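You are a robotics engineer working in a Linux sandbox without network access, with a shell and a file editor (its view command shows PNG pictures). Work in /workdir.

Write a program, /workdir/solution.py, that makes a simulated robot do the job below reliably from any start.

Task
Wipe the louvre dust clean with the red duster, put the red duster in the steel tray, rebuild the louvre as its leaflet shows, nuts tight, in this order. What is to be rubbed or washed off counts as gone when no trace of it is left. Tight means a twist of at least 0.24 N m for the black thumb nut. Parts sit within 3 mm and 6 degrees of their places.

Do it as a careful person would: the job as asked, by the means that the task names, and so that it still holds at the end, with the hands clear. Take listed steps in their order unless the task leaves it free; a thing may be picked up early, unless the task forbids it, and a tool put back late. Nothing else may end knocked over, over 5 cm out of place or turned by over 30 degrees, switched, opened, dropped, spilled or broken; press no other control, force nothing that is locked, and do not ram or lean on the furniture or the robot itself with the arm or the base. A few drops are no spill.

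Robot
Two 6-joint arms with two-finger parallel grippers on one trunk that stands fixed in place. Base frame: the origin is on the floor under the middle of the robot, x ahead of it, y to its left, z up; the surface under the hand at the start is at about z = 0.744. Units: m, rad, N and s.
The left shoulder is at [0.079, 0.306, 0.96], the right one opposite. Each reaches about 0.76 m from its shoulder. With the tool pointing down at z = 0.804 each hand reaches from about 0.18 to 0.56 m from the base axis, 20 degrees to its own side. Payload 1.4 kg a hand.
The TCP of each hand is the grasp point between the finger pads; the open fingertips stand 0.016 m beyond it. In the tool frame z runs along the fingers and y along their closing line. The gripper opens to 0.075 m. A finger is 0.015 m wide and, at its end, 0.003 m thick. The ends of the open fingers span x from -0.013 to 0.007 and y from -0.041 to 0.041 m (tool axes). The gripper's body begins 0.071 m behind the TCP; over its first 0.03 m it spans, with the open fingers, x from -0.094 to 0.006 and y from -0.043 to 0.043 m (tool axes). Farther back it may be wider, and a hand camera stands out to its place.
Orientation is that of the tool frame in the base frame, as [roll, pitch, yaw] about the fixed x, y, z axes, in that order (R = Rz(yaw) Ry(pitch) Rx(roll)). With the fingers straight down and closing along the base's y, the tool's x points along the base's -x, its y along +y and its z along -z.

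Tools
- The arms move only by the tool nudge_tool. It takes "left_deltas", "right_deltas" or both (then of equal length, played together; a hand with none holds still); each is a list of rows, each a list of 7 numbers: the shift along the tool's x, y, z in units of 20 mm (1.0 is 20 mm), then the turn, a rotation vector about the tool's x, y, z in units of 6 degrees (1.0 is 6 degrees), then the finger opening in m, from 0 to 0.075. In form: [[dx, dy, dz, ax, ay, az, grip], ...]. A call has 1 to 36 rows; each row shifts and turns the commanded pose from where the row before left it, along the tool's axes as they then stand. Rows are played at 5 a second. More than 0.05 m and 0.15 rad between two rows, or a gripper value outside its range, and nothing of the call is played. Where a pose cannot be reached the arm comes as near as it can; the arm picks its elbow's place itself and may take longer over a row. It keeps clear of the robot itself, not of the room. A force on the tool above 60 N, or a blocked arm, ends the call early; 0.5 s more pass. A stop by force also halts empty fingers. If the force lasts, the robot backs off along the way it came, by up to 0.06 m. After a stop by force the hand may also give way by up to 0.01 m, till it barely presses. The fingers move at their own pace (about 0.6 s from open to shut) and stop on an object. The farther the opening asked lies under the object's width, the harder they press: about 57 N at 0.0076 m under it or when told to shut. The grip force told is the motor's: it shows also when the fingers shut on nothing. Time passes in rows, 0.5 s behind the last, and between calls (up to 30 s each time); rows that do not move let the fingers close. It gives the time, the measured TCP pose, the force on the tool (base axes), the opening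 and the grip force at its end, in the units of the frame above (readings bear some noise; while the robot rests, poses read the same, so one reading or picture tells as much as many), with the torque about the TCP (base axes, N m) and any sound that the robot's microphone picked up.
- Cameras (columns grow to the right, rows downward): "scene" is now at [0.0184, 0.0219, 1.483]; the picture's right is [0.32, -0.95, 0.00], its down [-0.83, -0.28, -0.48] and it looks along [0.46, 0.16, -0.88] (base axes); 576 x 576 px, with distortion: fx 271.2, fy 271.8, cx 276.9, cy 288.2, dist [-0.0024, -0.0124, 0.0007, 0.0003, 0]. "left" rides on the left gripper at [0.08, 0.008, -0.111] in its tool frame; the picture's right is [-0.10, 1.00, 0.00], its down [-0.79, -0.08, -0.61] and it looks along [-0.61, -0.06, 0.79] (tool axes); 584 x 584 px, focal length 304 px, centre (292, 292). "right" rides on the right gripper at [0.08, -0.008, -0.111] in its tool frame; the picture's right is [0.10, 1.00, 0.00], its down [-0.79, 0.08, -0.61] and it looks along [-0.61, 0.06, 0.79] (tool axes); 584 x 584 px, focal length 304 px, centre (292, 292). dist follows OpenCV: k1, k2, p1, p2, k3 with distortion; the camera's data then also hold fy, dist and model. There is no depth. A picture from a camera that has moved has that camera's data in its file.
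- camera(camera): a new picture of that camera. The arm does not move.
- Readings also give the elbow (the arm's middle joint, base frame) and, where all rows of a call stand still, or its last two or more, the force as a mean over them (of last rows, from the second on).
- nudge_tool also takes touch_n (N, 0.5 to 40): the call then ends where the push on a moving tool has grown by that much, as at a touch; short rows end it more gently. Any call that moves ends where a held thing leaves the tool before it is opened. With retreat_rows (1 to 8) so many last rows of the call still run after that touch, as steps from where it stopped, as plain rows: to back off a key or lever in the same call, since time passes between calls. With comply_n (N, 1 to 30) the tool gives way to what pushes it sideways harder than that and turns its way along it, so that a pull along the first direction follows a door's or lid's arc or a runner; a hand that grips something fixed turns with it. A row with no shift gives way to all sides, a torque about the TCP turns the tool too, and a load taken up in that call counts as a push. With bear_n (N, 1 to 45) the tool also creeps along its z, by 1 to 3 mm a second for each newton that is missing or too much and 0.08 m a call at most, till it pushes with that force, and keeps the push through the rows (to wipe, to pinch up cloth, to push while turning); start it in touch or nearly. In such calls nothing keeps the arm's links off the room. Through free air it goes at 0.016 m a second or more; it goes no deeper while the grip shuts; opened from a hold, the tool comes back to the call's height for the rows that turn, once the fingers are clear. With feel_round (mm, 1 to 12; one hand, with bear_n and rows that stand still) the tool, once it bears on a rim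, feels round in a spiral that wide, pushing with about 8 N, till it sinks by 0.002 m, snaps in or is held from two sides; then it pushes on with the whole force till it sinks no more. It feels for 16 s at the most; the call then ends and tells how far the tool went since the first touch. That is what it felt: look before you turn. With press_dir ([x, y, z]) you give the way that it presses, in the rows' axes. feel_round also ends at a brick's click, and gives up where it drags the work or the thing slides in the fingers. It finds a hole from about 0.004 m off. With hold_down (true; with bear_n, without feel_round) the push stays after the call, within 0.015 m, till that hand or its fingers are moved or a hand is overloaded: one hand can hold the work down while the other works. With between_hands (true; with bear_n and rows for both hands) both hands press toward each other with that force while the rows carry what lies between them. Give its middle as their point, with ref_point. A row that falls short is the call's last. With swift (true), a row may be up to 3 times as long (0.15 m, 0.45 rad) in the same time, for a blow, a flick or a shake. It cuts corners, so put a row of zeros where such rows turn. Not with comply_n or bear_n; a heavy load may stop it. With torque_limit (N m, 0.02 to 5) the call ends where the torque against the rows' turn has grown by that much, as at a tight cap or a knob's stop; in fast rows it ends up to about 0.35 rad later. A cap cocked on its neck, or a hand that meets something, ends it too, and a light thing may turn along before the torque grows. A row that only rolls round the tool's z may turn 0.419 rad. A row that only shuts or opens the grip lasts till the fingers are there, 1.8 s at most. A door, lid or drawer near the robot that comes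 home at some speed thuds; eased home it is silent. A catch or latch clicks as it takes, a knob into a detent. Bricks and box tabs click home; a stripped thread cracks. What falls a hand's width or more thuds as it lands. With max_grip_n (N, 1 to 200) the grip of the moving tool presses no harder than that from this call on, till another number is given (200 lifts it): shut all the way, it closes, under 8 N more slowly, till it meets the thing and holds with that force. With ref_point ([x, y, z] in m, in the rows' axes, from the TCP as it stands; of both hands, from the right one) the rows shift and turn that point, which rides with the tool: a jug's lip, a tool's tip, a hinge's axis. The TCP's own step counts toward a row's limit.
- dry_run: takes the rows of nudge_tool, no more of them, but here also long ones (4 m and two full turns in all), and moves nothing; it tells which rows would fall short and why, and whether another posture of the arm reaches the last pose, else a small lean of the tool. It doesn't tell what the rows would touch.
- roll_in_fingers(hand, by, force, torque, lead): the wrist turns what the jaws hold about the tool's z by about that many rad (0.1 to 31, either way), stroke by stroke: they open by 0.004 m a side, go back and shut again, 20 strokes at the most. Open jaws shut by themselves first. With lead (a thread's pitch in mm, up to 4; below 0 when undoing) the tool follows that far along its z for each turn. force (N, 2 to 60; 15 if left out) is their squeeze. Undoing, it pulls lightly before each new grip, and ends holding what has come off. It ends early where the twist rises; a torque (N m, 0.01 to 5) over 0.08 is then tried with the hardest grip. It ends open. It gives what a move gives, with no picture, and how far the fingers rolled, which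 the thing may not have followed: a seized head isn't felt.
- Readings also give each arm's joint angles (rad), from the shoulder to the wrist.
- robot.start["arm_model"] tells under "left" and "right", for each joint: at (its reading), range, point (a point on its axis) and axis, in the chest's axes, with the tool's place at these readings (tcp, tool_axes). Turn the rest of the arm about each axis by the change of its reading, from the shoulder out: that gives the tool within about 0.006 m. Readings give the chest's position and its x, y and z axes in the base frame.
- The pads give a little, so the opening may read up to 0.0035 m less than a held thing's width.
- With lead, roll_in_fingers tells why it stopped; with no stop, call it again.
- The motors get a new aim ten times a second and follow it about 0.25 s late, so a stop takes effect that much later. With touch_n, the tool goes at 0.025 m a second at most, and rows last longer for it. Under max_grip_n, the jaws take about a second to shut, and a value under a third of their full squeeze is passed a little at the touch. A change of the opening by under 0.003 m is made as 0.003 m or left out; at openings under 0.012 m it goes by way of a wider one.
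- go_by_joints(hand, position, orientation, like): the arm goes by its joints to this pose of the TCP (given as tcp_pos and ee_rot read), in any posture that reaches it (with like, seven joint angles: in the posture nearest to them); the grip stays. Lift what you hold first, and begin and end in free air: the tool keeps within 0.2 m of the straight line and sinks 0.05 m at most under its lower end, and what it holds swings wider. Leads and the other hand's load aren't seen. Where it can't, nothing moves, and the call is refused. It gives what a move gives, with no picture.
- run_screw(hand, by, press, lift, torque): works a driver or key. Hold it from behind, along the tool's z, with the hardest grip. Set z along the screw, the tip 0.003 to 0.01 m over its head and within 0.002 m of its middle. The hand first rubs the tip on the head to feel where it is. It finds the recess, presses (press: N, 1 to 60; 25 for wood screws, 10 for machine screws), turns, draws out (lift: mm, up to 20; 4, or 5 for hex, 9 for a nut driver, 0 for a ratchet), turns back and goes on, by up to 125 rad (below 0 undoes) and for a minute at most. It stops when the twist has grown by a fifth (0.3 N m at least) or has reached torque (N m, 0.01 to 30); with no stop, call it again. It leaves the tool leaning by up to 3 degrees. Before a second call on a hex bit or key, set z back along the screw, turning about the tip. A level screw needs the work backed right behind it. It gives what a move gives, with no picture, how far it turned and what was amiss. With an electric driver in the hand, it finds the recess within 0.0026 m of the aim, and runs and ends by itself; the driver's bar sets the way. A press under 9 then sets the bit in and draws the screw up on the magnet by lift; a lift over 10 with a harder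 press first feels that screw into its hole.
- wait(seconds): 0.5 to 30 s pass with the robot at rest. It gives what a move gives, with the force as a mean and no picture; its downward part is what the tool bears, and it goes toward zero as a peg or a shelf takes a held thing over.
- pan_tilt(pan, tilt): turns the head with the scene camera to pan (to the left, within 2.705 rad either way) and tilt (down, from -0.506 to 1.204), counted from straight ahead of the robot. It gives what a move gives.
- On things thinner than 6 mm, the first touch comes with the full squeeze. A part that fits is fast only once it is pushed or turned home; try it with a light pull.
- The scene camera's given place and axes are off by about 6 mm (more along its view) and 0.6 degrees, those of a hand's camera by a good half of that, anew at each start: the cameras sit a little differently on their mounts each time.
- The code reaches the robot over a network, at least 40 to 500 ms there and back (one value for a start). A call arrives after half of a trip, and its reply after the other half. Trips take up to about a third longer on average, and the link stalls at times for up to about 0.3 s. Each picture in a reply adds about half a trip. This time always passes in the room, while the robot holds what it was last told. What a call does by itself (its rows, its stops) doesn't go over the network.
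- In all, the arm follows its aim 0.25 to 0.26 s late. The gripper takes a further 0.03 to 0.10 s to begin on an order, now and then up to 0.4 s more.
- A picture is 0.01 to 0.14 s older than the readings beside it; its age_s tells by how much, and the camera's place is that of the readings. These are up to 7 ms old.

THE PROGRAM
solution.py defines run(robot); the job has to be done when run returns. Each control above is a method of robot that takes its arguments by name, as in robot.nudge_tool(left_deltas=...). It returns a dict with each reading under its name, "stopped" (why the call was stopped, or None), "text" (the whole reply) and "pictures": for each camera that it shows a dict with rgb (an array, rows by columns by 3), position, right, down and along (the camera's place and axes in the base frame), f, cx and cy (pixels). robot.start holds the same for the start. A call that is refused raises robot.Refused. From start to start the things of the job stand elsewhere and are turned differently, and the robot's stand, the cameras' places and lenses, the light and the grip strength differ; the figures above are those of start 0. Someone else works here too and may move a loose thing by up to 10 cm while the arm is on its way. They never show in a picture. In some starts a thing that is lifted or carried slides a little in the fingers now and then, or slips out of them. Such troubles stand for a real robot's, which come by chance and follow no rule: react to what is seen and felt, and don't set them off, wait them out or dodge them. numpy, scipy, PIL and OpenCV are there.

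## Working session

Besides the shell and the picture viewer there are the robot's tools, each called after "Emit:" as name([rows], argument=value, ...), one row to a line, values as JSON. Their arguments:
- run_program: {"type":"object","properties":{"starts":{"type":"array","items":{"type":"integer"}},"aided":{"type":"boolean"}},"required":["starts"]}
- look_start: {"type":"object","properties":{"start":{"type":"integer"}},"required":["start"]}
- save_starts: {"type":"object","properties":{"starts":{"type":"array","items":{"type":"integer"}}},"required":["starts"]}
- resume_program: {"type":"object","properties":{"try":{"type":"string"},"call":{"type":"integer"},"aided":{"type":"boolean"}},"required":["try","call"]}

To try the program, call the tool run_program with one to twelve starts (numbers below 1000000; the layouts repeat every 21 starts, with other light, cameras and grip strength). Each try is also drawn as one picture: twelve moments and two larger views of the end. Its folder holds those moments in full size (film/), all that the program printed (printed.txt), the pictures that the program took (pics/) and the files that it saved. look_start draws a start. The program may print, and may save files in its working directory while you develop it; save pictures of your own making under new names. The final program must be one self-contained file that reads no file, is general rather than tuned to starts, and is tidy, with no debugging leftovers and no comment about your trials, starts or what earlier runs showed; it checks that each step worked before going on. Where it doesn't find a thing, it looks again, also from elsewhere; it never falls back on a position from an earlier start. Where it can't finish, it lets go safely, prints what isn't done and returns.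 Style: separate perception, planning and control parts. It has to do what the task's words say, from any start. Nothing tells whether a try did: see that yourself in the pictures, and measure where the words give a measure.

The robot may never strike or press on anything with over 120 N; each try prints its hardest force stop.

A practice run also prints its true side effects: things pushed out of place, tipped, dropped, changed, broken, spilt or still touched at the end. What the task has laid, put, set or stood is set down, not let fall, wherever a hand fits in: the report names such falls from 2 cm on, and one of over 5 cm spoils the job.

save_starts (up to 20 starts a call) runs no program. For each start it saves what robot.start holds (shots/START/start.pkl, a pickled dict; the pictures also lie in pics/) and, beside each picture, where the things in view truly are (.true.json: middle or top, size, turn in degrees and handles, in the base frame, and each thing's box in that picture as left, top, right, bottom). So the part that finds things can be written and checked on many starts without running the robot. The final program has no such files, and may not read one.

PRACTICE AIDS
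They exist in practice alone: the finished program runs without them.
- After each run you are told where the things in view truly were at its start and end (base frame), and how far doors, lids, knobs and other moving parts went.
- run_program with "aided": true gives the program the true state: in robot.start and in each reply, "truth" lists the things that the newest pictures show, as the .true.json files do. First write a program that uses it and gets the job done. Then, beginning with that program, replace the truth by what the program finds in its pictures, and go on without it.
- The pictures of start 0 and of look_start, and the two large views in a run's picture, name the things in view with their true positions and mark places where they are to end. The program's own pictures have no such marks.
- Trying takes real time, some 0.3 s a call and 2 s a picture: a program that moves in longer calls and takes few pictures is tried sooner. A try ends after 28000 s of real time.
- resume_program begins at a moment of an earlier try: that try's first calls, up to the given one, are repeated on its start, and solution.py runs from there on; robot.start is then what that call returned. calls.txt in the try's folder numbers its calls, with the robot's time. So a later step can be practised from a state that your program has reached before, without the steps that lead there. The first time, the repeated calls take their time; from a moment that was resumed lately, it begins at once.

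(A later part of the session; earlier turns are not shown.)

```bash
cd /workdir && ./lg 019_start4 50 260 | cut -c1-260; ./lg 019_start9 68 125 | cut -c1-300
```

```text
50 stock [1 1 2 9 1 4]
50 == fitting vane 1 t 105.7 real 343
64 stock vane(-24327) vane(-24301) vane(-24274) vane(-24222) [1 1 2 9 1 4]
64 grasp left 0.05 [-54.6 327 -1.4] yaw -0.4 tilt 10.0 roll 0.0 -> [-30.4 112 1.5] yaw -0.0 tilt 10.0 roll 0.0 |[-0.4 -0.4 -0.2] 0.9
69 fingers 0.0032 32.0
74 held fit 31/41/150 [-0.1 0.1 0 0 -0.3 0.1] ['true' ([11.8 114.2 23.0] 1)] mine [13.3 113.4 22.7 -0.1]
76  poise [0 -0.1 0.1 -0.3] |[-0.4 0.4 7.9] 4.4 |[1.7 0.8 2.7] 1.2
80  MOVED vane [-6 118] by [0 0 -11] 3 |[1.1 -0.8 7.4] 3.2
82  MOVED vane [-6 118] by [1 1 -2] 1 |[2.3 0.2 4.7] 1.7
83  MOVED vane [-6 119] by [0 0 -2] 0
87 sits True fit 112/121/150 [1 -1.4 0.1 0 0.2 -2.2] ['true' ([0.8 113 -14.0] 0)]
87 == fitting vane 2 t 173.3 real 403
90 stock vane(-24301) vane(-23275) vane(-24248) vane(-24222) [1 1 2 8 1 4]
90 grasp left 0.06 [-54.1 301.2 -1.8] yaw -0.3 tilt 10.0 roll 0.0 -> [-30.4 84 1.5] yaw -0.0 tilt 10.0 roll 0.0 |[-0.3 -0.4 -0.3] 0.9
94 fingers 0.0032 51.8
99 held fit 31/40/150 [-0.1 0.1 0 -0.1 -0.3 0.1] ['true' ([14.3 86.2 25.0] 0)] mine [15.3 85.1 25.4 0.5]
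103  poise [0.1 0.5 -0.2 2.9] |[0.2 0.4 -1.3] -0.8
105  MOVED vane [-7 91] by [0 0 -13] 0 |[0.3 0.6 1.7] 1.3
110 sits True fit 78/111/150 [0 1.6 -0.1 -0.1 -0.4 0.9] ['true' ([-0.8 85.1 -14.0] 0)]
110 == fitting vane 3 t 206.4 real 435
113 stock vane(-23275) vane(-23249) vane(-24222) [1 1 2 7 1 4]
113 grasp left 0.1 [-54.4 275.2 -2.9] yaw -0.5 tilt 15.0 roll 0.0 -> [-31.3 56 1.1] yaw -0.0 tilt 15.0 roll 0.0 |[-0.8 0.4 -0.6] 1.5
117 fingers 0.0032 33.9
122 held fit 31/39/150 [-0.1 0.1 0 0.1 -0.4 0.1] ['true' ([14 57.5 25.0] 0)] mine [16 56.9 25.1 0.2]
124  poise [0.2 0.7 -0.2 3.6] |[1.1 0.3 -1.9] 0.1
126  MOVED vane [-6 63] by [0 0 -12] 0 |[1.2 0.3 1.7] 3.1
131 sits True fit 83/119/150 [0 1.8 -0.2 -0.1 -0.4 1.4] ['true' ([-0.1 56.7 -14.0] 0)]
131 == fitting vane 4 t 236.2 real 463
134 stock vane(-23250) vane(-23223) [1 1 2 6 1 4]
134 grasp left 0.17 [-55.3 249.9 -2.5] yaw -0.5 tilt 20.0 roll 0.0 -> [-32.2 28 1.1] yaw -0.0 tilt 20.0 roll 0.0 |[-1 0.1 -2] 0.4
138 fingers 0.0032 34.2
143 held fit 27/37/150 [-0.1 0.2 0.1 -0.1 -0.4 0.1] ['true' ([13.2 30.8 24.0] 0)] mine [15.2 30.1 24.2 0.2]
147  poise [0.1 0.3 0.5 2.4] |[0.6 -0.2 7.2] 2.7 |[0.8 -0.9 6.7] 3.2 |[1.2 -0.5 6.2] 2.6 |[0.7 -0.2 5.5] 1.1
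154 TROUBLE the vane does not go into its seat |[-0.9 0.7 -1.7] -1.7
159 held fit 30/35/150 [0.1 0.2 0.1 -0.2 -0.3 0.1] ['true' ([9.3 25 21.0] 6)] mine [14 24 23.1 -0.2]
163  poise [-0.1 0.1 0.9 -0.6] |[3.4 -0.7 0.8] 0.8
165  MOVED vane [-6 35] by [1 -1 -9] 3 |[3.5 -2.2 7.4] 2.9
166  MOVED vane [-5 35] by [-1 0 -2] 2 |[3.9 -1.4 3.7] 1.0
168  MOVED vane [-6 34] by [1 0 -2] 0
172 sits True fit 76/120/150 [-0.1 0.7 0 0 -0.1 2.4] ['true' ([1.5 28.5 -14.0] 0)]
172 == fitting vane 5 t 305.2 real 543
175 stock vane(-23224) [1 1 2 5 1 4]
175 grasp left 0.28 [-56.4 224.1 -1.6] yaw -0.7 tilt 25.0 roll 0.0 -> [-33.1 0 1] yaw -0.0 tilt 25.0 roll 0.0 |[-1.6 -0.3 -2.2] 2.8 |[-2.1 0.4 -1.8] -1.3
180 fingers 0.0032 32.4
185 held fit 28/36/150 [0 0.2 0.1 0.1 -0.4 0.1] ['true' ([13.7 3.4 22.0] 1)] mine [14.5 2.6 22.6 0.1]
191  poise [-0.1 -0.3 1.1 -1] |[-0.5 0.3 9.6] 4.3 |[1.6 -0.1 1] 0.0
195  MOVED vane [-6 7] by [0 0 -13] 1 |[1.9 -0.6 3.4] 2.3
200 sits True fit 77/126/150 [-0.2 0.7 0 0 -0.2 2.1] ['true' ([0.9 0.8 -14.0] 0)]
200 == fitting vane 6 t 347.0 real 582
204 stock vane(-45-229) vane(-47-255) vane(-49-282) [1 1 2 4 1 4]
204 grasp right 0.08 [-73.9 -226.5 -1.9] yaw -5.5 tilt 5.0 roll 0.0 -> [-29.5 -28 1.8] yaw -0.0 tilt 5.0 roll 0.0 |[-2.4 0 -1.4] 1.3
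208 fingers 0.0032 30.2
213 held fit 29/40/150 [0 0.1 0 0.3 0.2 0.1] ['true' ([13.9 -28.2 24.0] 0)] mine [13.7 -29 25.1 -0]
220  poise [-0.1 -0.9 -0.5 -1.2] |[-0.3 -0.3 6.9] 4.6 |[-0.2 0.2 6.3] 4.2 |[0.5 -0.3 5.3] 3.8
226  MOVED vane [-7 -22] by [1 1 -4] 7 |[1.6 1.1 0.8] 0.5
228  MOVED vane [-6 -21] by [1 0 -10] 1 |[2.1 0.8 3.4] 3.5
233 sits True fit 124/128/150 [1.1 -0.4 -0.1 0.1 0 0.2] ['true' ([1.4 -26.6 -14.0] 0)]
233 == fitting vane 7 t 406.9 real 639
236 stock vane(-47-255) vane(-50-281) vane(-52-308) [1 1 2 3 1 4]
236 grasp right 0.06 [-76.5 -252.6 -1.9] yaw -5.5 tilt 5.0 roll 0.0 -> [-29.5 -56 1.8] yaw -0.0 tilt 5.0 roll 0.0 |[-1.6 -0.1 -0.7] 1.1
240 fingers 0.0032 28.0
245 held fit 28/43/150 [0.1 0 0 -0.2 0.1 -0] ['true' ([3.9 -59.8 17.0] 7)] mine [2.1 -60.5 28.3 -0.1]
247  poise [0 -0.2 0.5 -0.5] |[-0.9 0.5 -0.4] 2.2
249  MOVED vane [-4 -50] by [0 0 -4] 0 |[-0.9 0.9 10.1] 6.2 |[-0.5 0.4 10.2] 8.0 |[-0.6 0.6 10.3] 9.0 |[-0.9 0.6 10] 9.1
255 TROUBLE the vane does not go into its seat |[-1.4 0.2 -0.7] -0.8
260 held fit 34/43/150 [0.2 -0.1 0 -0.2 -0.2 -0.1] ['true' ([17.1 -54.1 13.0] 0)] mine [14.8 -54.9 22 0.1]

68 stock [1 1 2 9 1 4]
68 == fitting vane 1 t 154.8 real 342
71 stock vane(-44293) vane(-39318) vane(-48266) vane(-52240) vane(-57215) [1 1 2 10 1 4]
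71 grasp left 0.27 [-72.8 298 -0.3] yaw -10.3 tilt 5.0 roll 0.0 -> [-29.5 112 1.8] yaw -0.0 tilt 5.0 roll 0.0 |[0.2 -1.3 -1.3] 0.5
75  MOVED vane [-42 320] by [-1 -4 -0] 5
75  MOVED vane [-47 294] by [0 -2 0] 1
75  MOVED vane [-51 269] by [0 -4 0] 4
75  MOVED vane [-56 243] by [0 -3 0] 0
75  MOVED vane [-61 217] by [0 -3 0] 0
75 fingers 0.0031 30.7
80 held fit 34/43/150 [-0.2 -0.1 0 -0.1 0 -0.1] ['true' ([11.2 112.1 19.0] 4)] mine [12 112.1 23.4 0]
88  poise [-0.1 -1.3 -0.3 -0.3] |[-1.2 0 16.3] 18.0 |[-0.6 -0.2 16.2] 15.0 |[-0.7 0.7 1] 2.4 |[-0.6 1 14.7] 15.8 |[-0.3 0.2 14.7] 15.6 |[-0.2 0.4 14.4] 16.3 |[-0.1 0.3 14] 17.6
100 TROUBLE the vane does not go into its seat |[-1.9 -0.4 0.9] -0.9
105 held fit 33/43/150 [-0.2 -0.2 0 -0.2 0.5 -0.2] ['true' ([15.2 111.7 12.0] 0)] mine [13.2 112.3 23.2 -0]
110  poise [0 -1.1 -0.2 -0.4] |[-0.8 1 0.2] -0.1 |[-0.8 1.8 13.7] 15.6 |[-0.4 0.7 13.8] 13.8 |[-0.6 1.4 13.6] 15.4 |[-0.5 1.5 13.4] 14.7
118 TROUBLE the vane does not go into its seat |[-2.1 0.5 -0.1] -1.5
123 held fit 34/43/150 [-0.3 -0.2 0 0 0.1 -0.1] ['true' ([16.2 111.6 14.0] 1)] mine [14.3 112.3 25 -0.1]
```

```bash
cd /workdir && cat src/20_shapes.py | sed -n 1,206p
```

```text
# ======================================================================================================
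# Shapes of the parts and of the hand
# ======================================================================================================

MM = 0.001
TABLE = -36 * MM
SLOTS = np.arange(4, -5, -1) * 28 * MM
STUDS = np.array([(87, 148.5), (87, -148.5), (-87, 148.5), (-87, -148.5)]) * MM
STUD_TOP = 20 * MM


def ring_of(corners, z=0.0):
    """The edges round a level face given in mm; counter-clockwise corners have the face inside."""
    points = np.c_[corners, np.full(len(corners), z)] * MM
    return list(zip(points, np.roll(points, -1, 0)))


def rectangle(u0, u1, v0, v1):
    return [(u0, v0), (u1, v0), (u1, v1), (u0, v1)]


def circle(radius, middle=(0, 0), count=24):
    angles = np.arange(count) * 2 * np.pi / count
    return middle + radius * np.c_[np.cos(angles), np.sin(angles)]


def along_edges(edges, step, least=1):
    """Points spread over the edges, and the edges' directions there."""
    points, tangents = [], []
    for a, b in edges:
        count = max(least, int(norm(b - a) / step))
        points.append(a + np.outer(np.arange(1, count + 1) / (count + 1), b - a))
        tangents.append(np.tile((b - a) / norm(b - a), (count, 1)))
    return np.vstack(points), np.vstack(tangents)


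class Box:
    """A block that hangs below the middle of its top face."""

    def __init__(self, place, size):
        self.middle, self.half = place @ pose([0, 0, -size[2] / 2]), np.asarray(size) / 2

    @classmethod
    def between(cls, u0, u1, v0, v1, z0, z1):
        return cls(pose([(u0 + u1) / 2, (v0 + v1) / 2, z1]), (u1 - u0, v1 - v0, z1 - z0))

    @classmethod
    def round_line(cls, a, b, radius):
        along = (a - b) / norm(a - b)
        axes = rot_about(2, np.arctan2(along[1], along[0])) @ rot_about(1, np.arccos(np.clip(along[2], -1, 1)))
        return cls(pose(a + radius * along, axes), (2 * radius, 2 * radius, norm(a - b) + 2 * radius))

    def local(self, points):
        return (points - place_of(self.middle)) @ self.middle[:3, :3]

    def distance(self, points):
        beyond = np.abs(self.local(points)) - self.half
        return norm(np.maximum(beyond, 0)) + np.minimum(beyond.max(-1), 0)

    def hides(self, points, eye):
        start = self.local(eye)
        way = self.local(points) - start + 1e-12
        near, far = (-self.half - start) / way, (self.half - start) / way
        enters, leaves = np.minimum(near, far).max(-1), np.maximum(near, far).min(-1)
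        return (enters < leaves) & (enters < 1) & (leaves > 0)

    def corners(self):
        return apply(self.middle, np.array(list(itertools.product((-1, 1), repeat=3))) * self.half)


class Shape:
    """A thing as the cameras see it: its edges, and the tones in which it stands out inside them."""

    def __init__(self, tones, edges, step, least=1):
        self.tones, self.edges = tones, along_edges(edges, step, least)

    def outline(self, eye):
        return self.edges


class Part:
    """A loose part. Its origin is the middle of its top face and its x runs along it."""

    def __init__(self, name, tones, size, holes=(), creases=False, stand=()):
        self.name, self.tones, self.size, self.creases = name, tones, np.array(size) * MM, creases
        self.stand = np.array(stand) * MM
        self.rim = ring_of(rectangle(-size[0] / 2, size[0] / 2, -size[1] / 2, size[1] / 2))
        self.holes = [np.c_[circle(radius, (middle, 0), 16), np.zeros(16)] * MM for middle, radius in holes]

    def edges(self, eye, creases=False):
        """The block's silhouette, and if asked for, the creases between its top and its long sides."""
        down = -self.size[2] * UP
        shown = [np.cross(b - a, UP) @ (eye - a) > 0 for a, b in self.rim]
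        edges = []
        for i, (a, b) in enumerate(self.rim):
            if (creases and i % 2 == 0) or not shown[i]:
                edges.append((a, b))
            if shown[i]:
                edges.append((a + down, b + down))
            if shown[i] != shown[i - 1]:
                edges.append((a, a + down) if shown[i] else (a + down, a))
        return edges

    def outline(self, eye):
        outlines = [along_edges(self.edges(eye, self.creases), 4 * MM, 6)]
        for hole in self.holes:
            outlines.append((hole, np.cross(hole - hole.mean(0), UP) / norm(hole[0] - hole.mean(0))))
        return tuple(np.vstack(column) for column in zip(*outlines))

    def box(self, place, margin=0.0):
        return Box(raised(place, margin), self.size + 2 * margin)

    def stand_under(self, place):
        """Blocks for the rack that the part stands in; each is given by its x, its top, its length and width."""
        return [Box(place @ pose([x, 0, top]), (length, width, place[2, 3] + top - TABLE)) for x, top, length, width in self.stand]

    def skin(self):
        shares = grid(np.linspace(-0.5, 0.5, int(self.size[0] / 0.015) + 2), (-0.5, 0.5), (0, -1))
        return np.stack(shares, -1) * self.size


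class Nut(Part):
    def outline(self, eye):
        """Where a cylinder's side is seen, its outline follows the lower rim, elsewhere the upper one."""
        radius, height = self.size[0] / 2, self.size[2]
        rim = np.c_[circle(radius, count=48), np.zeros(48)]
        faces_eye = (rim[:, :2] * (eye[:2] - rim[:, :2])).sum(1) > 0
        rim[faces_eye, 2] = -height
        keep = (faces_eye == np.roll(faces_eye, 1)) & (faces_eye == np.roll(faces_eye, -1))
        return rim[keep], np.cross(UP, rim[keep]) / radius


def frame_edges():
    half_opening = [(-85.1, -132), (-5.4, -132), (-5.4, -141.4), (5.4, -141.4), (5.4, -132), (85.1, -132)]
    half_band = [(119, -89.8), (141.1, -105.6), (143.5, -155.3), (154.3, -155.3)]
    edges = ring_of(rectangle(-103, 158, -165, 165))
    edges += ring_of((half_opening + [(-u, -v) for u, v in half_opening])[::-1])
    edges += ring_of((half_band + [(u, -v) for u, v in half_band[::-1]])[::-1])
    sides = np.r_[-132, np.add.outer(SLOTS[::-1] / MM, [-3.56, 3.56]).ravel(), 132].reshape(-1, 2)
    for v0, v1 in sides:
        for tooth, back in ((rectangle(73.7, 82, v0, v1), 1), (rectangle(-82, -73.7, v0, v1), 3)):
            edges += [edge for i, edge in enumerate(ring_of(tooth, -4.3))
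                      if i != back and np.abs(np.array(edge)[:, 1]).min() < 130 * MM]
    return edges


FRAME = Shape(["light"], frame_edges(), 5 * MM, 2)
FRAME_BLOCKS = [Box.between(*np.array(limits) * MM) for limits in (
    (-103, -73.7, -165, 165, -36, 0), (73.7, 158, -165, 165, -36, 0),
    (-103, 158, 132, 165, -36, 0), (-103, 158, -165, -132, -36, 0))]
STUD_BLOCKS = [Box(pose([u, v, STUD_TOP]), (0.006, 0.006, STUD_TOP)) for u, v in STUDS]
FRAME_FEET = [Box(pose([u, v, TABLE + 0.006]), (0.026, 0.018, 0.006)) for u in (-0.057, 0.112) for v in (-0.173, 0.173)]
VANE = Part("vane", ["light"], (168, 4, 26), creases=True,
            stand=[(-57, -15, 14, 58), (57, -15, 14, 58), (0, -27, 128, 58)])
BAR = Part("tie bar", ["not green"], (280, 10, 16))
STRIP = Part("trim strip", ["blue"], (326, 29, 6), holes=[(-148.5, 4), (148.5, 4)],
             stand=[(-100, -6, 16, 60), (100, -6, 16, 60), (0, -13, 200, 60)])
NUT = Nut("thumb nut", ["dark"], (24, 24, 13))
TRAY = Part("tray", [], (170, 140, 22))
DUSTER = Part("duster", [], (130, 130, 35))


class Hand:
    """The gripper in its tool axes. A finger's y counts from its inner face."""

    FINGER_EDGE = np.array([(-44.5, 1.8, -28.5), (-11.7, -0.1, 8.7), (-1.2, 0.3, 18), (6, 0.5, 15.1),
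                            (5.75, 2.7, 15.9), (5.7, 7.55, -10.9), (5.7, 21.3, -43.5)]) * MM
    FINGER_BLOCKS = [np.array([(-12, 0, 9), (-1.2, 0, 18), (6, 0, 16), (6, 3, 16), (-1.2, 3, 18), (-12, 3, 9),
                               (6, 0, -11), (6, 7.6, -11), (-29, 0, -11), (-29, 6, -11)]) * MM,
                     np.array([(6, 0, -11), (6, 7.6, -11), (-29, 0, -11), (-29, 6, -11), (6, 0, -53), (6, 25.5, -53),
                               (-70, 0, -53), (-70, 25.5, -53), (6, 0, -71), (6, 10, -71), (-80, 10, -71)]) * MM]
    BODY = Box.between(-0.094, 0.006, -0.052, 0.052, -0.101, -0.071)
    MOTOR = Box.between(-0.079, -0.009, -0.035, 0.035, -0.20, -0.101)
    CAMERA = Box(pose([0.08, 0, -0.111], rot_about(1, -37.7 * DEG)), (0.044, 0.044, 0.026))
    TIP = 18 * MM
    OPEN = 0.075

    @classmethod
    def fingers(cls, points, opening):
        return [(points + [0, opening / 2, 0]) * [1, side, 1] for side in (-1, 1)]

    @classmethod
    def finger_shape(cls, opening):
        first, second = cls.fingers(cls.FINGER_EDGE, opening)
        edges = list(zip(first[:-1], first[1:])) + list(zip(second[1:], second[:-1]))
        return Shape(["dark"], edges, 2.5 * MM)

    @classmethod
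    def blocks_in_view(cls, opening):
        fingers = [points for block in cls.FINGER_BLOCKS for points in cls.fingers(block, opening)]
        slider = Box.between(-0.06, 0.006, -opening / 2 - 0.026, opening / 2 + 0.026, -0.066, -0.055)
        neck = Box.between(-0.079, -0.009, -0.035, 0.035, -0.15, -0.101)
        return fingers + [box.corners() for box in (slider, cls.BODY, neck)]

    @classmethod
    def skin(cls, opening):
        """Points on the hand's edges, dense at the fingertips."""
        tip, root = cls.FINGER_BLOCKS
        lines = [(tip[a], tip[b]) for a, b in ((0, 8), (5, 9), (2, 6), (3, 7))]
        finger = np.vstack([tip, along_edges(lines, 5 * MM)[0], root[4:],
                            along_edges([(root[a], root[a + 4]) for a in range(4)], 12 * MM)[0]])
        boxes = [apply(box.middle, np.array(list(itertools.product((-1, 0, 1), (-1, 0, 1), (-1, 1)))) * box.half)
                 for box in (cls.BODY, cls.MOTOR, cls.CAMERA)]
        return np.vstack(cls.fingers(finger, opening)), np.vstack(boxes)
```

```bash
cd /workdir && cat src/50_finding.py; cat dev/dv.py | head -50
```

```text
# ======================================================================================================
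# Perception: finding things
# ======================================================================================================

BARE_FRAME = np.array([(u, v, 0) for u in range(-60, 61, 10) for v in (-158, -150, 150, 158)]
                      + [(u, v, 0) for u in (107, 113) for v in range(-150, 151, 10)]) * MM
BARE_TABLE = np.array([(u, v, -36) for u in (-135, -40, 0, 40, 225) for v in range(-110, 111, 10)]) * MM
WORK_AREA = (-0.22, 0.64, -0.72, 0.72)


def find_frame(picture):
    """The frame's pose in the base frame from a scene picture, or None."""
    view = TopView(picture, 0.744 - TABLE, (0.1, 0.8, -0.6, 0.8), 0.005)
    whiteness = picture.rgb.min(2)
    whiteness = np.clip(whiteness / np.percentile(view.read(whiteness)[view.seen], 95), 0, 1)
    rails = [(-103, -75, -165, 165), (75, 119, -165, 165), (-103, 158, -165, -132), (-103, 158, 132, 165)]
    places = view.matches(whiteness, rails, [(-130, 185, -190, 190)], span(45, 3) * DEG, 0.1, (20, 20), 4)
    fits = [Fit(picture, FRAME, place, spread((0.6, 0.6, 2), (6, 6, 10))) for place in places]
    best = max(fits, key=lambda fit: fit.matched, default=None)
    return best.place if best and best.matched > 0.6 * best.total else None


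def white_in(picture, screens):
    """The colour of the frame's top in this picture, or None if too little of it shows."""
    points = BARE_FRAME[picture.shows(BARE_FRAME, screens)]
    if len(points) < 12:
        return None
    colours = picture.read(picture.raw, picture.project(points))
    white = np.median(colours[colours.sum(1) >= np.median(colours.sum(1))], 0)
    return white / white.mean() if 60 < white.max() < 248 else None


def hue_of(picture):
    return np.dstack([picture.tone("green over red"), picture.tone("blue over green")])


def opened(mask, cells):
    return cv2.morphologyEx(mask.astype(np.uint8), cv2.MORPH_OPEN, np.ones((cells, cells), np.uint8)) > 0


def closed(mask, cells):
    return cv2.morphologyEx(mask.astype(np.uint8), cv2.MORPH_CLOSE, np.ones((cells, cells), np.uint8)) > 0


def largest_patch(mask):
    labels, count = ndimage.label(mask)
    return labels == np.bincount(labels[mask]).argmax() if count else mask


def find_furniture(picture):
    """The table's extent, and blocks for the leaflet that leans on it behind the frame."""
    view = TopView(picture, TABLE, WORK_AREA, 0.004)
    hue = cv2.GaussianBlur(view.read(hue_of(picture)), (0, 0), 1)
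    own_hue = np.median(picture.read(hue_of(picture), picture.project(BARE_TABLE[picture.shows(BARE_TABLE, FRAME_BLOCKS)])), 0)
    green = norm(hue - own_hue) < 0.42 * norm(own_hue)
    cells = view.points[opened(green & (view.points[..., 0] > -0.1), 5)]
    table = np.array([-0.16, np.percentile(cells[:, 0], 99.9), *np.percentile(cells[:, 1], [0.05, 99.95])])

    light = view.read(picture.tone("light"))
    paper = (light > 1.25 * np.median(light[green])) & (norm(hue) < 0.6 * norm(own_hue)) & view.seen
    paper &= (view.points[..., 0] > 0.2) & (view.points[..., 0] < table[1])
    paper = largest_patch(opened(closed(opened(paper, 2), 5), 12))
    if paper.sum() < 1500:
        return table, []
    columns = np.flatnonzero(paper.any(0))
    foot = view.points[paper.argmax(0)[columns], columns]
    lines = []
    for yaw in span(30, 0.5) * DEG:
        ahead = foot @ rot_about(2, yaw)[:, 0]
        lines.append(((ahead < np.percentile(ahead, 8) + 0.007).sum(), yaw, np.percentile(ahead, 8)))
    _, yaw, ahead = max(lines)
    local = foot @ rot_about(2, yaw)
    ends = local[local[:, 0] < ahead + 0.015, 1]
    middle = flat_pose(0, 0, TABLE, yaw) @ pose([ahead, (ends.min() + ends.max()) / 2, 0], rot_about(1, 25 * DEG))
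    return table, [Box(middle @ pose([0.1, 0, 0.31]), (0.2, max(np.ptp(ends), 0.42) + 0.02, 0.33))]


class Search:
    """How one kind of part is looked for: by its colour in a top view first, then by its edges."""

    def __init__(self, part, colour, least, level, count, step, border, yaws, leans=(0,)):
        self.part, self.colour, self.least, self.level, self.count = part, colour, least, level * MM, count
        self.step, self.yaws, self.leans = step * MM, yaws * DEG, leans
        length, width = part.size[:2] / 2 / MM
        self.inside = [(-length, length, -width, width)]
        self.around = [(-length - border, length + border, -width - border, width + border)]
        self.apart = (1.6 * length, max(1.6 * width, 12))

    def overlap(self, place, other):
        return (np.abs(place_of(inv(place) @ other)[:2]) < np.array(self.apart) * MM).all()

    def rough_places(self, picture, area):
        view = TopView(picture, self.level, area, 4 * self.step)
        if not view.seen.any():
            return []
        cells, reach = view.points[view.seen][:, :2], self.part.size[0] / 4 + 0.01
        low, high = np.maximum(cells.min(0) - reach, area[::2]), np.minimum(cells.max(0) + reach, area[1::2])
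        view = TopView(picture, self.level, np.c_[low, high].ravel(), self.step, FRAME_BLOCKS)
        return view.matches(picture.colour(self.colour), self.inside, self.around, self.yaws, self.least, self.apart, self.count + 4)

    def fit(self, picture, place):
        """The part fitted near a rough place. In a close view a long part has to show an end."""
        fit = Fit(picture, self.part, place, spread((0.1, 0.1, 1.2), (2 + 25 * self.part.size[0], 2 + self.step / MM / 2, 1)))
        if self.part is NUT or fit.share < 0.25 or norm(picture.eye - place_of(place)) > 0.5:
            return fit
        results = []
        for lean in self.leans:
            doubt = spread((len(self.leans) / 2, 0.1, 0.5), (0.5, 1.5, 0.7))
            place = Fit(picture, self.part, fit.place @ pose(rotation=rot_about(0, lean * DEG)), doubt).place
            place, plainness = by_ends(picture, self.part, place, self.part.tones + ["off table"], 0.03)
            results.append((Fit(picture, self.part, place, doubt / 4), plainness))
        fit, plainness = max(results, key=lambda result: result[0].share + result[1])
        return fit if plainness > 0.25 else None

    def fits(self, picture, area):
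        """All such parts within an area, the plainest first."""
        fits, found = filter(None, (self.fit(picture, place) for place in self.rough_places(picture, area))), []
        for fit in sorted(filter(self.holds, fits), key=lambda fit: -fit.matched):
            if not any(self.overlap(other.place, fit.place) for other in found):
                found.append(fit)
        return found[:self.count]

    def holds(self, fit):
        """Whether a fit shows enough of the part's edges, its colour all along it and the table round it."""
        if fit.seen < 0.35 * fit.total or fit.share < 0.5:
            return False
        if not len(self.part.stand):
            ring = along_edges(ring_of(rectangle(*self.around[0])), 3 * MM)[0] - self.part.size[2] * UP
            green = fit.picture.share_of("table", apply(fit.place, ring))
            if green is not None and green < 0.4:
                return False
        points = apply(fit.place, np.stack(grid(np.linspace(-0.4, 0.4, 24), (-0.2, 0.2), [0]), -1) * self.part.size)
        shares = [fit.picture.share_of(self.colour, piece) for piece in np.split(points, 4)]
        shares = [share for share in shares if share is not None]
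        return len(shares) > 1 and np.mean(shares) > self.least and min(shares) > 0.25 * np.mean(shares)


SEARCHES = {search.part: search for search in (
    Search(STRIP, "blue", 0.3, level=-18, count=2, step=4, border=14, yaws=span(40, 2)),
    Search(VANE, "beige", 0.1, level=-2.5, count=9, step=2, border=6, yaws=span(30, 1.5), leans=(0, -18, 18)),
    Search(BAR, "grey", 0.25, level=-20, count=1, step=3, border=22, yaws=90 + span(60, 2)),
    Search(NUT, "black", 0.25, level=-23, count=4, step=2, border=12, yaws=np.zeros(1)))}


def find_tray(picture, area):
    """The tray's pose, or None. Of all that has its size, it alone is smooth inside."""
    view = TopView(picture, TABLE + 0.012, area, 0.004)
    length, width = TRAY.size[:2] / 2 / MM
    roughness = norm(np.dstack(np.gradient(np.log(cv2.GaussianBlur(view.read(picture.tone("light")), (0, 0), 0.7) + 10))))
    for place in view.matches(picture.colour("steel"), [(-length, length, -width, width)],
                              [(-length - 16, length + 16, -width - 16, width + 16)], span(88, 4) * DEG, 0.3, (100, 100), 4):
        floor = (np.abs(apply(inv(place), view.points)[..., :2]) < 0.3 * TRAY.size[:2]).all(-1)
        if view.seen[floor].mean() > 0.6 and np.median(roughness[floor & view.seen]) < 0.04:
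            return raised(place, TABLE + TRAY.size[2] - view.z)
    return None


def find_duster(picture, area):
    """The points of the table that the duster covers and how far each lies from its hem, or None."""
    view = TopView(picture, TABLE + 0.015, area, 0.004)
    red = largest_patch(closed(opened((view.read(picture.colour("red")) > 0.5) & view.seen, 3), 5))
    if red.sum() * view.step ** 2 < 0.004:
        return None
    return view.points[red], ndimage.distance_transform_edt(ndimage.binary_fill_holes(red))[red] * view.step


BAND = np.stack(grid(np.arange(123, 151, 1.5), np.arange(-102, 103, 1.5), [0]), -1) * MM
BAND = BAND[np.abs(BAND[:, 1]) < 0.085 + 0.7 * (BAND[:, 0] - 0.119)]


def dust_in(picture):
    """For each point of the blue band: whether it is seen steeply enough to judge it, and whether it is dusty."""
    pixels = picture.project(BAND)
    near_duster = cv2.dilate(opened(picture.colour("red") > 0.3, 3).astype(np.float32), np.ones((15, 15)))
    steep = picture.eye[2] > 0.6 * norm(picture.eye - BAND)
    seen = picture.shows(BAND) & steep & (picture.read(near_duster, pixels) == 0)
    if seen.sum() < 60:
        return seen & False, seen & False
    tan = picture.read(cv2.GaussianBlur(-hue_of(picture).sum(2), (0, 0), 1.5), pixels)
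    return seen, seen & (tan > min(np.percentile(tan[seen], 40) + 0.2, -0.12))


class Thing:
    """A part and where it was last seen."""

    def __init__(self, part, place):
        self.part, self.place, self.fitted = part, place, False
        self.stand = [] if self.on_frame else part.stand_under(place)

    def box(self, margin=0.0):
        return self.part.box(self.place, margin)

    @property
    def on_frame(self):
        u, v, z = place_of(self.place)
        return self.part in SEARCHES and -0.11 < u < 0.16 and abs(v) < 0.165 and z > -0.008

    def is_same_as(self, other):
        search = SEARCHES.get(self.part)
        return search is None or search.count == 1 or search.overlap(self.place, other.place)


class Cloth(Thing):
    def __init__(self, points, hem_distances):
        super().__init__(DUSTER, pose([*points.mean(0)[:2], TABLE + DUSTER.size[2]]))
        self.points, self.hem_distances = points, hem_distances

    def lies_in(self, tray):
        local = apply(inv(tray.place), self.points)[:, :2]
        return (np.abs(local) < TRAY.size[:2] / 2 + 0.008).all(1).mean() > 0.85 and norm(local.mean(0)) < 0.035


def upright(part, place):
    """The pose that a leaning part takes when it is set upright."""
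    foot = apply(place, [-0.7 * part.size[2] * UP])[0]
    return flat_pose(foot[0], foot[1], place[2, 3], yaw_of(place))


def things_in(picture, part, area):
    if part is DUSTER:
        cloth = find_duster(picture, area)
        return [] if cloth is None else [Cloth(*cloth)]
    if part is TRAY:
        place = find_tray(picture, area)
        return [] if place is None else [Thing(TRAY, place)]
    return [Thing(part, upright(part, fit.place)) for fit in SEARCHES[part].fits(picture, area)]


def seated_place(picture, part, goal, tones, screens):
    """Where a part is seen that should be in its seat but may have stuck on its way down; or None."""
    sunk = [Box(raised(block.middle, block.half[2] - 0.005), 2 * block.half) for block in FRAME_BLOCKS]
    pitch = 0.3 if part is NUT else 0.008 / part.size[0] / DEG
    fit = Fit(picture, part, goal, spread((0.5, pitch, 0.25), (0.5, 0.4, 5)), screens=sunk + screens, tones=tones)
    return fit.place if fit.share > 0.4 else None
import subprocess,sys,pickle,glob,json,time
subprocess.run([sys.executable,'/workdir/dev/build.py','lib'])
from lib import *
from snaps import sheet,load
np.set_printoptions(precision=2,suppress=True,linewidth=200)
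def shot(i):
    s=pickle.load(open(f'/workdir/shots/{i}/start.pkl','rb'));T={}
    for f in glob.glob(f'/workdir/shots/{i}/pics/*.true.json'):
        d=json.load(open(f))
        for t in (d if isinstance(d,list) else d.get('things',d)): T[(t['name'],tuple(t.get('centre') or t['top']))]=t
    s['truth']=list(T.values());return s
def true_frame(truth):
    d=[t for t in truth if t['name']=='louvre dust']
    if not d: return None
    d=d[0];return flat_pose(*d['centre'],wrap((d['yaw']+90)*DEG,np.pi))@pose([-0.135,0,-0.0005])
def dots(img,pic,points,col=(255,0,0),sc=1,r=12):
    for u,v in pic.project(points):
        if abs(u)<2000 and abs(v)<2000: cv2.circle(img,(int(((u+.5)*sc-.5)*16),int(((v+.5)*sc-.5)*16)),r,col,-1,cv2.LINE_AA,4)
    return img
def canvas(pic,sc=1,blind=False):
    o=np.clip(pic.raw,0,255)
    if blind: o=o+(pic.blind[...,None]>0)*np.array([0,0,60])
    return cv2.resize(np.clip(o,0,255).astype(np.uint8),None,fx=sc,fy=sc,interpolation=cv2.INTER_CUBIC)
def show_fit(img,f,col=(255,0,0),sc=1):
    P=apply(f.pivot,f.points);return dots(img,f.picture,P[f.picture.shows(P)],col,sc)
from PIL import Image
def rawpic(run,n):
    d=json.load(open(f'/workdir/runs/{run}/pics/{n}.json'));d['rgb']=np.array(Image.open(f'/workdir/runs/{run}/pics/{n}.png').convert('RGB'));return d
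rd=lambda r,h:pose(r[h+'_tcp_pos'],Rotation.from_euler('xyz',r[h+'_ee_rot']).as_matrix())
def wires(img,pic,lines,col=(255,0,0),sc=1):
    for L in lines: cv2.polylines(img,[(((pic.project(np.array(L))+.5)*sc-.5)*16).astype(np.int32)],False,col,1,cv2.LINE_AA,4)
    return img
def boxlines(b):
    c=b.corners();return [c[[i,j]] for i in range(8) for j in range(i+1,8) if bin(i^j).count('1')==1]
def rundir(run): return glob.glob(f'/workdir/runs/{run}')[0].split('/')[-1]
def data(run):
    d=pickle.load(open(f'/workdir/runs/{rundir(run)}/data.pkl','rb'))
    fs=[f.split('/')[-1][:-4] for f in glob.glob(f'/workdir/runs/{rundir(run)}/pics/*.png')];fs=sorted((f for f in fs if int(f.split('_')[0])),key=lambda f:int(f.split('_')[0]))
    live=[r for r in d['pics'] if r['n']]
    fs=fs[-len(live):]
    for r,f in zip(live,fs): r['file']=f
    d['pics']=[r for r in live if 'file' in r];return d
def getpic(run,rec):
    p=Picture(rawpic(rundir(run),rec['file']));p.camera=rec['camera'];p.blind=np.unpackbits(rec['blind'])[:np.prod(rec['shape'])].reshape(rec['shape']);p.balance(rec['white']);return p
def label(o,t): cv2.putText(o,str(t),(4,18),0,0.6,(255,255,0),2);return o
```

```bash
cd /workdir && cat src/60_room.py; ./lg 019_start13 0 97 | cut -c1-250;  ./lg 019_start13 236 250 | cut -c1-250
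```

```text
# ======================================================================================================
# Planning: what stands in the room, and how to keep clear of it
# ======================================================================================================


class Room:
    """All that a hand must not run into, as blocks."""

    BODY_MARGIN = 0.006
    WRIST_RADIUS = 0.045

    def __init__(self, base):
        self.platform = Box(base @ pose([0.03, 0, 0.895]), (0.23, 0.83, 0.04))
        self.table = np.array([-0.15, 0.3, -0.4, 0.4])
        self.leaflet, self.idle_arm, self.things, self.held = [], [], [], None

    def all_of(self, part, fitted=False):
        return [thing for thing in self.things if thing.part is part and thing.fitted == fitted]

    def tall_blocks(self):
        """The leaflet, the robot itself, and the walls, which may begin right behind the table and to its left."""
        walls = [Box.between(-2, 2, self.table[3] + 0.01, 2, -1, 2), Box.between(self.table[1] + 0.01, 2, -2, 2, -1, 2)]
        return walls + self.leaflet + self.idle_arm + [self.platform]

    def blocks(self, without=()):
        return self.tall_blocks() + self.low_blocks(without)

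    def low_blocks(self, without=()):
        loose = [thing.box() for thing in self.things if thing not in without and thing is not self.held]
        return FRAME_BLOCKS + STUD_BLOCKS + FRAME_FEET + loose + [box for thing in self.things for box in thing.stand]

    def all_but(self, part):
        """Blocks for all on the table that is known not to be a loose part of this kind."""
        others = [thing for thing in self.things if (thing.part is not part or thing.fitted) and thing.part is not DUSTER]
        stands = [box for thing in others if thing.part is not part for box in thing.stand]
        return FRAME_BLOCKS + STUD_BLOCKS + FRAME_FEET + self.leaflet + stands + [thing.box(0.002) for thing in others]

    def area_round(self, point, reach):
        return np.clip(np.repeat(point[:2], 2) + reach * np.array([-1, 1, -1, 1]), np.repeat(self.table[::2], 2), np.repeat(self.table[1::2], 2))

    @staticmethod
    def distance(points, blocks, limit=0.07):
        """For each row of points, how near it comes to a block; nothing counts beyond the limit."""
        nearest = np.full(len(points), limit)
        middles = points.mean(1)
        sizes = norm(points - middles[:, None]).max(1)
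        for block in blocks:
            near = block.distance(middles) < sizes + nearest
            if near.any():
                nearest[near] = np.minimum(nearest[near], block.distance(points[near]).min(1))
        return nearest

    def clearance(self, tools, opening, without=(), load=None, table=True):
        """How far the hand, and the points of a load in tool axes, stay from everything at each pose."""
        fingers, body = Hand.skin(opening)
        fingers, body = apply(tools, fingers if load is None else np.vstack([fingers, load])), apply(tools, body)
        blocks = self.blocks(without)
        wrist = apply(tools, [Kinematics.TOOL_TO_WRIST, (-0.044, 0, -0.24)])
        gaps = [self.distance(fingers, blocks), self.distance(body, blocks) - self.BODY_MARGIN,
                self.distance(wrist, self.tall_blocks(), 0.12) - self.WRIST_RADIUS, body[..., 2].min(1) - TABLE - self.BODY_MARGIN]
        return np.min(gaps + [fingers[..., 2].min(1) - TABLE] * table, 0)


def eased(count):
    return (1 - np.cos(np.pi * np.arange(1, count + 1) / count)) / 2


def route(room, calibration, start, goal, opening, load=None):
    """Joint angles from start to goal, arched as little as keeps the hand clear; and how clear it stays."""
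    shares = np.linspace(0, 1, 41)
    straight = start + np.outer(shares, goal - start)
    arch = np.sin(np.pi * shares)[:, None] ** 0.8
    best = None
    for lift, draw in ((0, 0), (0.08, 0), (0.16, 0), (0.16, 0.12), (0.3, 0.1), (0.3, 0.3), (0.45, 0.15), (0.5, 0.45), (0.7, 0.5)):
        path = straight + arch * [0, -lift, draw, lift - draw, 0, 0]
        path = np.clip(path, Kinematics.LOW + 0.02, Kinematics.HIGH - 0.02)
        tools = calibration.tool(path)
        gaps = room.clearance(tools, opening, load=load)
        travel = np.r_[0, np.cumsum(norm(np.diff(place_of(tools), axis=0)))]
        wanted = np.minimum(0.025, np.minimum(gaps[0] + 0.15 * travel, gaps[-1] + 0.15 * (travel[-1] - travel)))
        lack = (wanted - gaps).max()
        if best is None or lack < best[0] - 0.001:
            best = lack, path, gaps.min()
        if lack < 0.002:
            break
    return best[1:]


def parking_place(room, calibration):
    """The hand drawn in beside its shoulder, swung as far outward as the room allows."""
    kinematics = calibration.kinematics
    swings = kinematics.side * np.arange(90, -21, -10) * DEG
    tools = pose(kinematics.root + np.c_[0.24 * np.cos(swings), 0.24 * np.sin(swings), np.full(len(swings), 0.03)],
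                 tool_axes(swings, 5 * DEG))
    joints = kinematics.inverse(tools)
    gaps = np.minimum.accumulate(room.clearance(calibration.tool(joints), Hand.OPEN)[::-1])[::-1]
    return joints[np.argmax(gaps >= min(0.04, gaps.max()))]


def viewpoint(room, calibration, now, points, yaw=None, nearest=0.13, gap=0.03, load=None):
    """Joint angles from which the camera sees the points steeply and large; and a cost, infinite if there are none."""
    points = np.atleast_2d(points)
    middle = points.mean(0)
    outward = middle - place_of(calibration.root)
    heading = np.arctan2(outward[1], outward[0])
    yaws, tilts, distances, leads = grid(heading + span(105, 15) * DEG, np.arange(0, 46, 9) * DEG,
                                         nearest * 1.2 ** np.arange(7), np.array([8, 16, 24]) * DEG)
    axes = tool_axes(yaws, tilts)
    rays = (axes @ np.c_[-np.sin(leads), 0 * leads, np.cos(leads)][..., None])[..., 0]
    tools = pose(middle - rays * distances[:, None] - axes @ place_of(calibration.mount), axes)
    joints = calibration.rough_joints(tools)
    seen = apply(inv(tools @ calibration.mount), points)
    seen = seen[..., :2] / np.maximum(seen[..., 2:], 1e-3)
    missed = ((np.abs(seen[..., 0]) > 0.88) | (seen[..., 1] < -0.88) | (seen[..., 1] > -0.17)).mean(1)
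    costs = 1.5 * (tilts + leads) ** 2 + 1.5 * np.log(distances / nearest) + 8 * missed + 0.15 * norm(joints - now)
    costs += 0.2 * np.abs(yaws - heading) if yaw is None else np.abs(wrap(yaws - yaw))
    costs[(calibration.kinematics.slack(joints) < 0.08) | (norm(place_of(tools)[:, :2] - place_of(calibration.root)[:2]) < 0.17)] = np.inf
    for batch in np.array_split(np.argsort(costs)[:np.isfinite(costs).sum()], 12):
        clear = batch[room.clearance(tools[batch], Hand.OPEN, load=load) > gap] if len(batch) else batch
        if len(clear):
            return joints[clear[0]], costs[clear[0]]
    return None, np.inf

0 == finding the louvre and its parts t 0.0 real 0
5 stock duster(189-301) tray(36-464) strip(42446) strip(45387) vane(-55329) vane(-53303) vane(-53277) vane(-51252) vane(-54-230) vane(-50226) vane(-41-256) vane(-56-282) vane(-58-308) nut(-123176) nut(167259) nut(105549) [1 1 2 9
17 stock [1 1 2 9 0 3]
19 stock [1 1 2 9 0 3]
21 stock [1 1 2 9 0 3]
34 stock nut(170261) [1 1 2 9 0 3]
37 stock [1 1 2 9 0 3]
40 stock nut(109552) nut(-103392) [1 1 2 9 0 4]
42 stock [1 1 2 9 0 4]
44 stock [1 1 2 9 0 4]
44 == wiping the dust off t 91.9 real 80
44 pinch right 0.0 [188 -300 -16] yaw -8.4 tilt -0.0 roll 0.0 [189.3 -300.7 -1 0] |[0 -1.4 2.7] 2.4
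51 fingers 0.0046 14.6 |[1.6 0.7 -0.2] 0.5
59 wiped [137.3 -125.6 139.4] yaw 22.8 tilt 22.6 roll 0.7
61 dust 0.22 0
63 dust 0.36 0
65 dust 0.32 0
67 dust 0.41 0
69 dust 0.47 0
69 dust left False
69 == putting the duster in the tray t 150.7 real 334 |[-1.1 0.4 -1.4] 1.9
74 fingers 0.035 0.0
78 stock duster(54-481) [1 1 2 9 0 4]
78 in tray False ((0.85) array([11.54 -22.24]))
78 TROUBLE the duster does not lie inside the tray
78 pinch right 0.0 [56 -480 -16] yaw -38.3 tilt -0.0 roll 0.0 [54.5 -481 -1 0] |[-2.3 0.7 6.3] 6.0
84 fingers 0.0072 36.2 |[-0.7 0.9 -0.8] 1.0
91 fingers 0.0353 0.1
95  MOVED tray [26 -461] by [-4 -12 0] None
95 stock duster(31-478) [1 1 2 9 0 4]
95 in tray True ((0.96) array([-9.87 -11.3]))
95 == clearing the frame's opening t 195.6 real 461
97 stock [1 1 2 9 0 4]
97 == fitting vane 1 t 200.5 real 465
 |[0.5 0.4 -1.3] -0.4 |[0.5 0 3] 3.8
242 sits True fit 83/119/150 [0.1 1.7 -0.3 -0.1 -0.5 1.3] ['true' ([0 1.9 -14.0] 0)]
242 == fitting vane 6 t 458.8 real 720
242 TROUBLE no hand can get at the vane
246 stock vane(-54-229) vane(-55-256) vane(-56-282) vane(-56-308) [1 1 2 4 0 4]
246 TROUBLE no hand can get at the vane
246 TROUBLE no hand can get at the vane
246 TROUBLE no hand can get at the vane
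246 == finish t 467.6 real 729
247 END t 474.1 real 732 left 11
```

```bash
cd /workdir && ls runs | tail -5; ls runs/019_start13 | head -30; ls runs/019_start13/pics | head -3; cat >> dev/dv.py <<'E'
def state(run,n):
    import lib
    class U(pickle.Unpickler):
        def persistent_load(s,k): return None if k=='ROBOT' else eval(k,vars(lib))
    return U(open(f'/workdir/runs/{rundir(run)}/state{n}.pkl','rb')).load()[0]
E
cd dev && cat > t13.py <<'E'
from dv import *
j=state('019_start13',242);room=j.room;arm=j.workplace.arms[1]
v=sorted(room.all_of(VANE),key=lambda t:-t.place[1,3])[0]
print(place_of(v.place),place_of(arm.calibration.root))
g=GRIPS[VANE];tools=v.place@g.holds()
jo=arm.calibration.rough_joints(tools)
print(arm.calibration.kinematics.slack(jo));print(room.clearance(tools,g.opening,[v],table=False)*1000);print(room.clearance(raised(tools,HOVER),g.opening,[v],table=False)*1000)
room.idle_arm=[];print(room.clearance(raised(tools,HOVER),g.opening,[v],table=False)*1000)
E
python t13.py; cd ..; ./sp 019_start13 5 1 2 0,0,576,576
```

```text
018_start0
019_start0
019_start13
019_start4
019_start9
calls.txt
data.pkl
film
film.png
log.txt
pics
printed.txt
solution.py
state0.pkl
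state132.pkl
state155.pkl
state182.pkl
state214.pkl
state242.pkl
state246.pkl
state44.pkl
state69.pkl
state95.pkl
state97.pkl
000_left.json
000_left.png
000_right.json
[-0.05 -0.23 -0.  ] [-0.26 -0.23  0.19]
[ 0.51  0.42  0.34  0.25  0.17  0.08 -0.   -0.09 -0.18  0.56  0.48  0.39  0.3   0.22  0.13  0.04 -0.05 -0.13  0.63  0.54  0.45  0.36  0.27  0.18  0.1   0.01 -0.08]
[-17.08 -20.1  -20.56 -25.74 -19.2  -21.7  -11.18 -26.98 -42.15  -9.59 -20.1  -20.57 -25.75 -19.2  -21.7   -9.6  -16.96 -32.13  -5.19 -15.83 -20.51 -21.13 -18.75 -21.65  -9.61  -5.4  -20.57]
[ -6.22 -14.56 -22.17 -18.71 -20.31 -24.5  -23.24 -26.98 -42.15   3.8   -4.54 -12.15 -14.03 -15.89 -21.44 -23.24 -24.13 -32.13  15.36   7.02  -0.59  -7.41 -10.27 -21.44 -23.23 -24.13 -21.65]
[ 29.84  20.8   10.95   0.37 -10.29 -21.45 -23.24 -24.14 -21.64  29.88  20.81  10.96   0.37 -10.28 -21.44 -23.24 -24.13 -21.65  33.43  21.84  10.96   0.38 -10.27 -21.44 -23.23 -24.13 -21.65]
```

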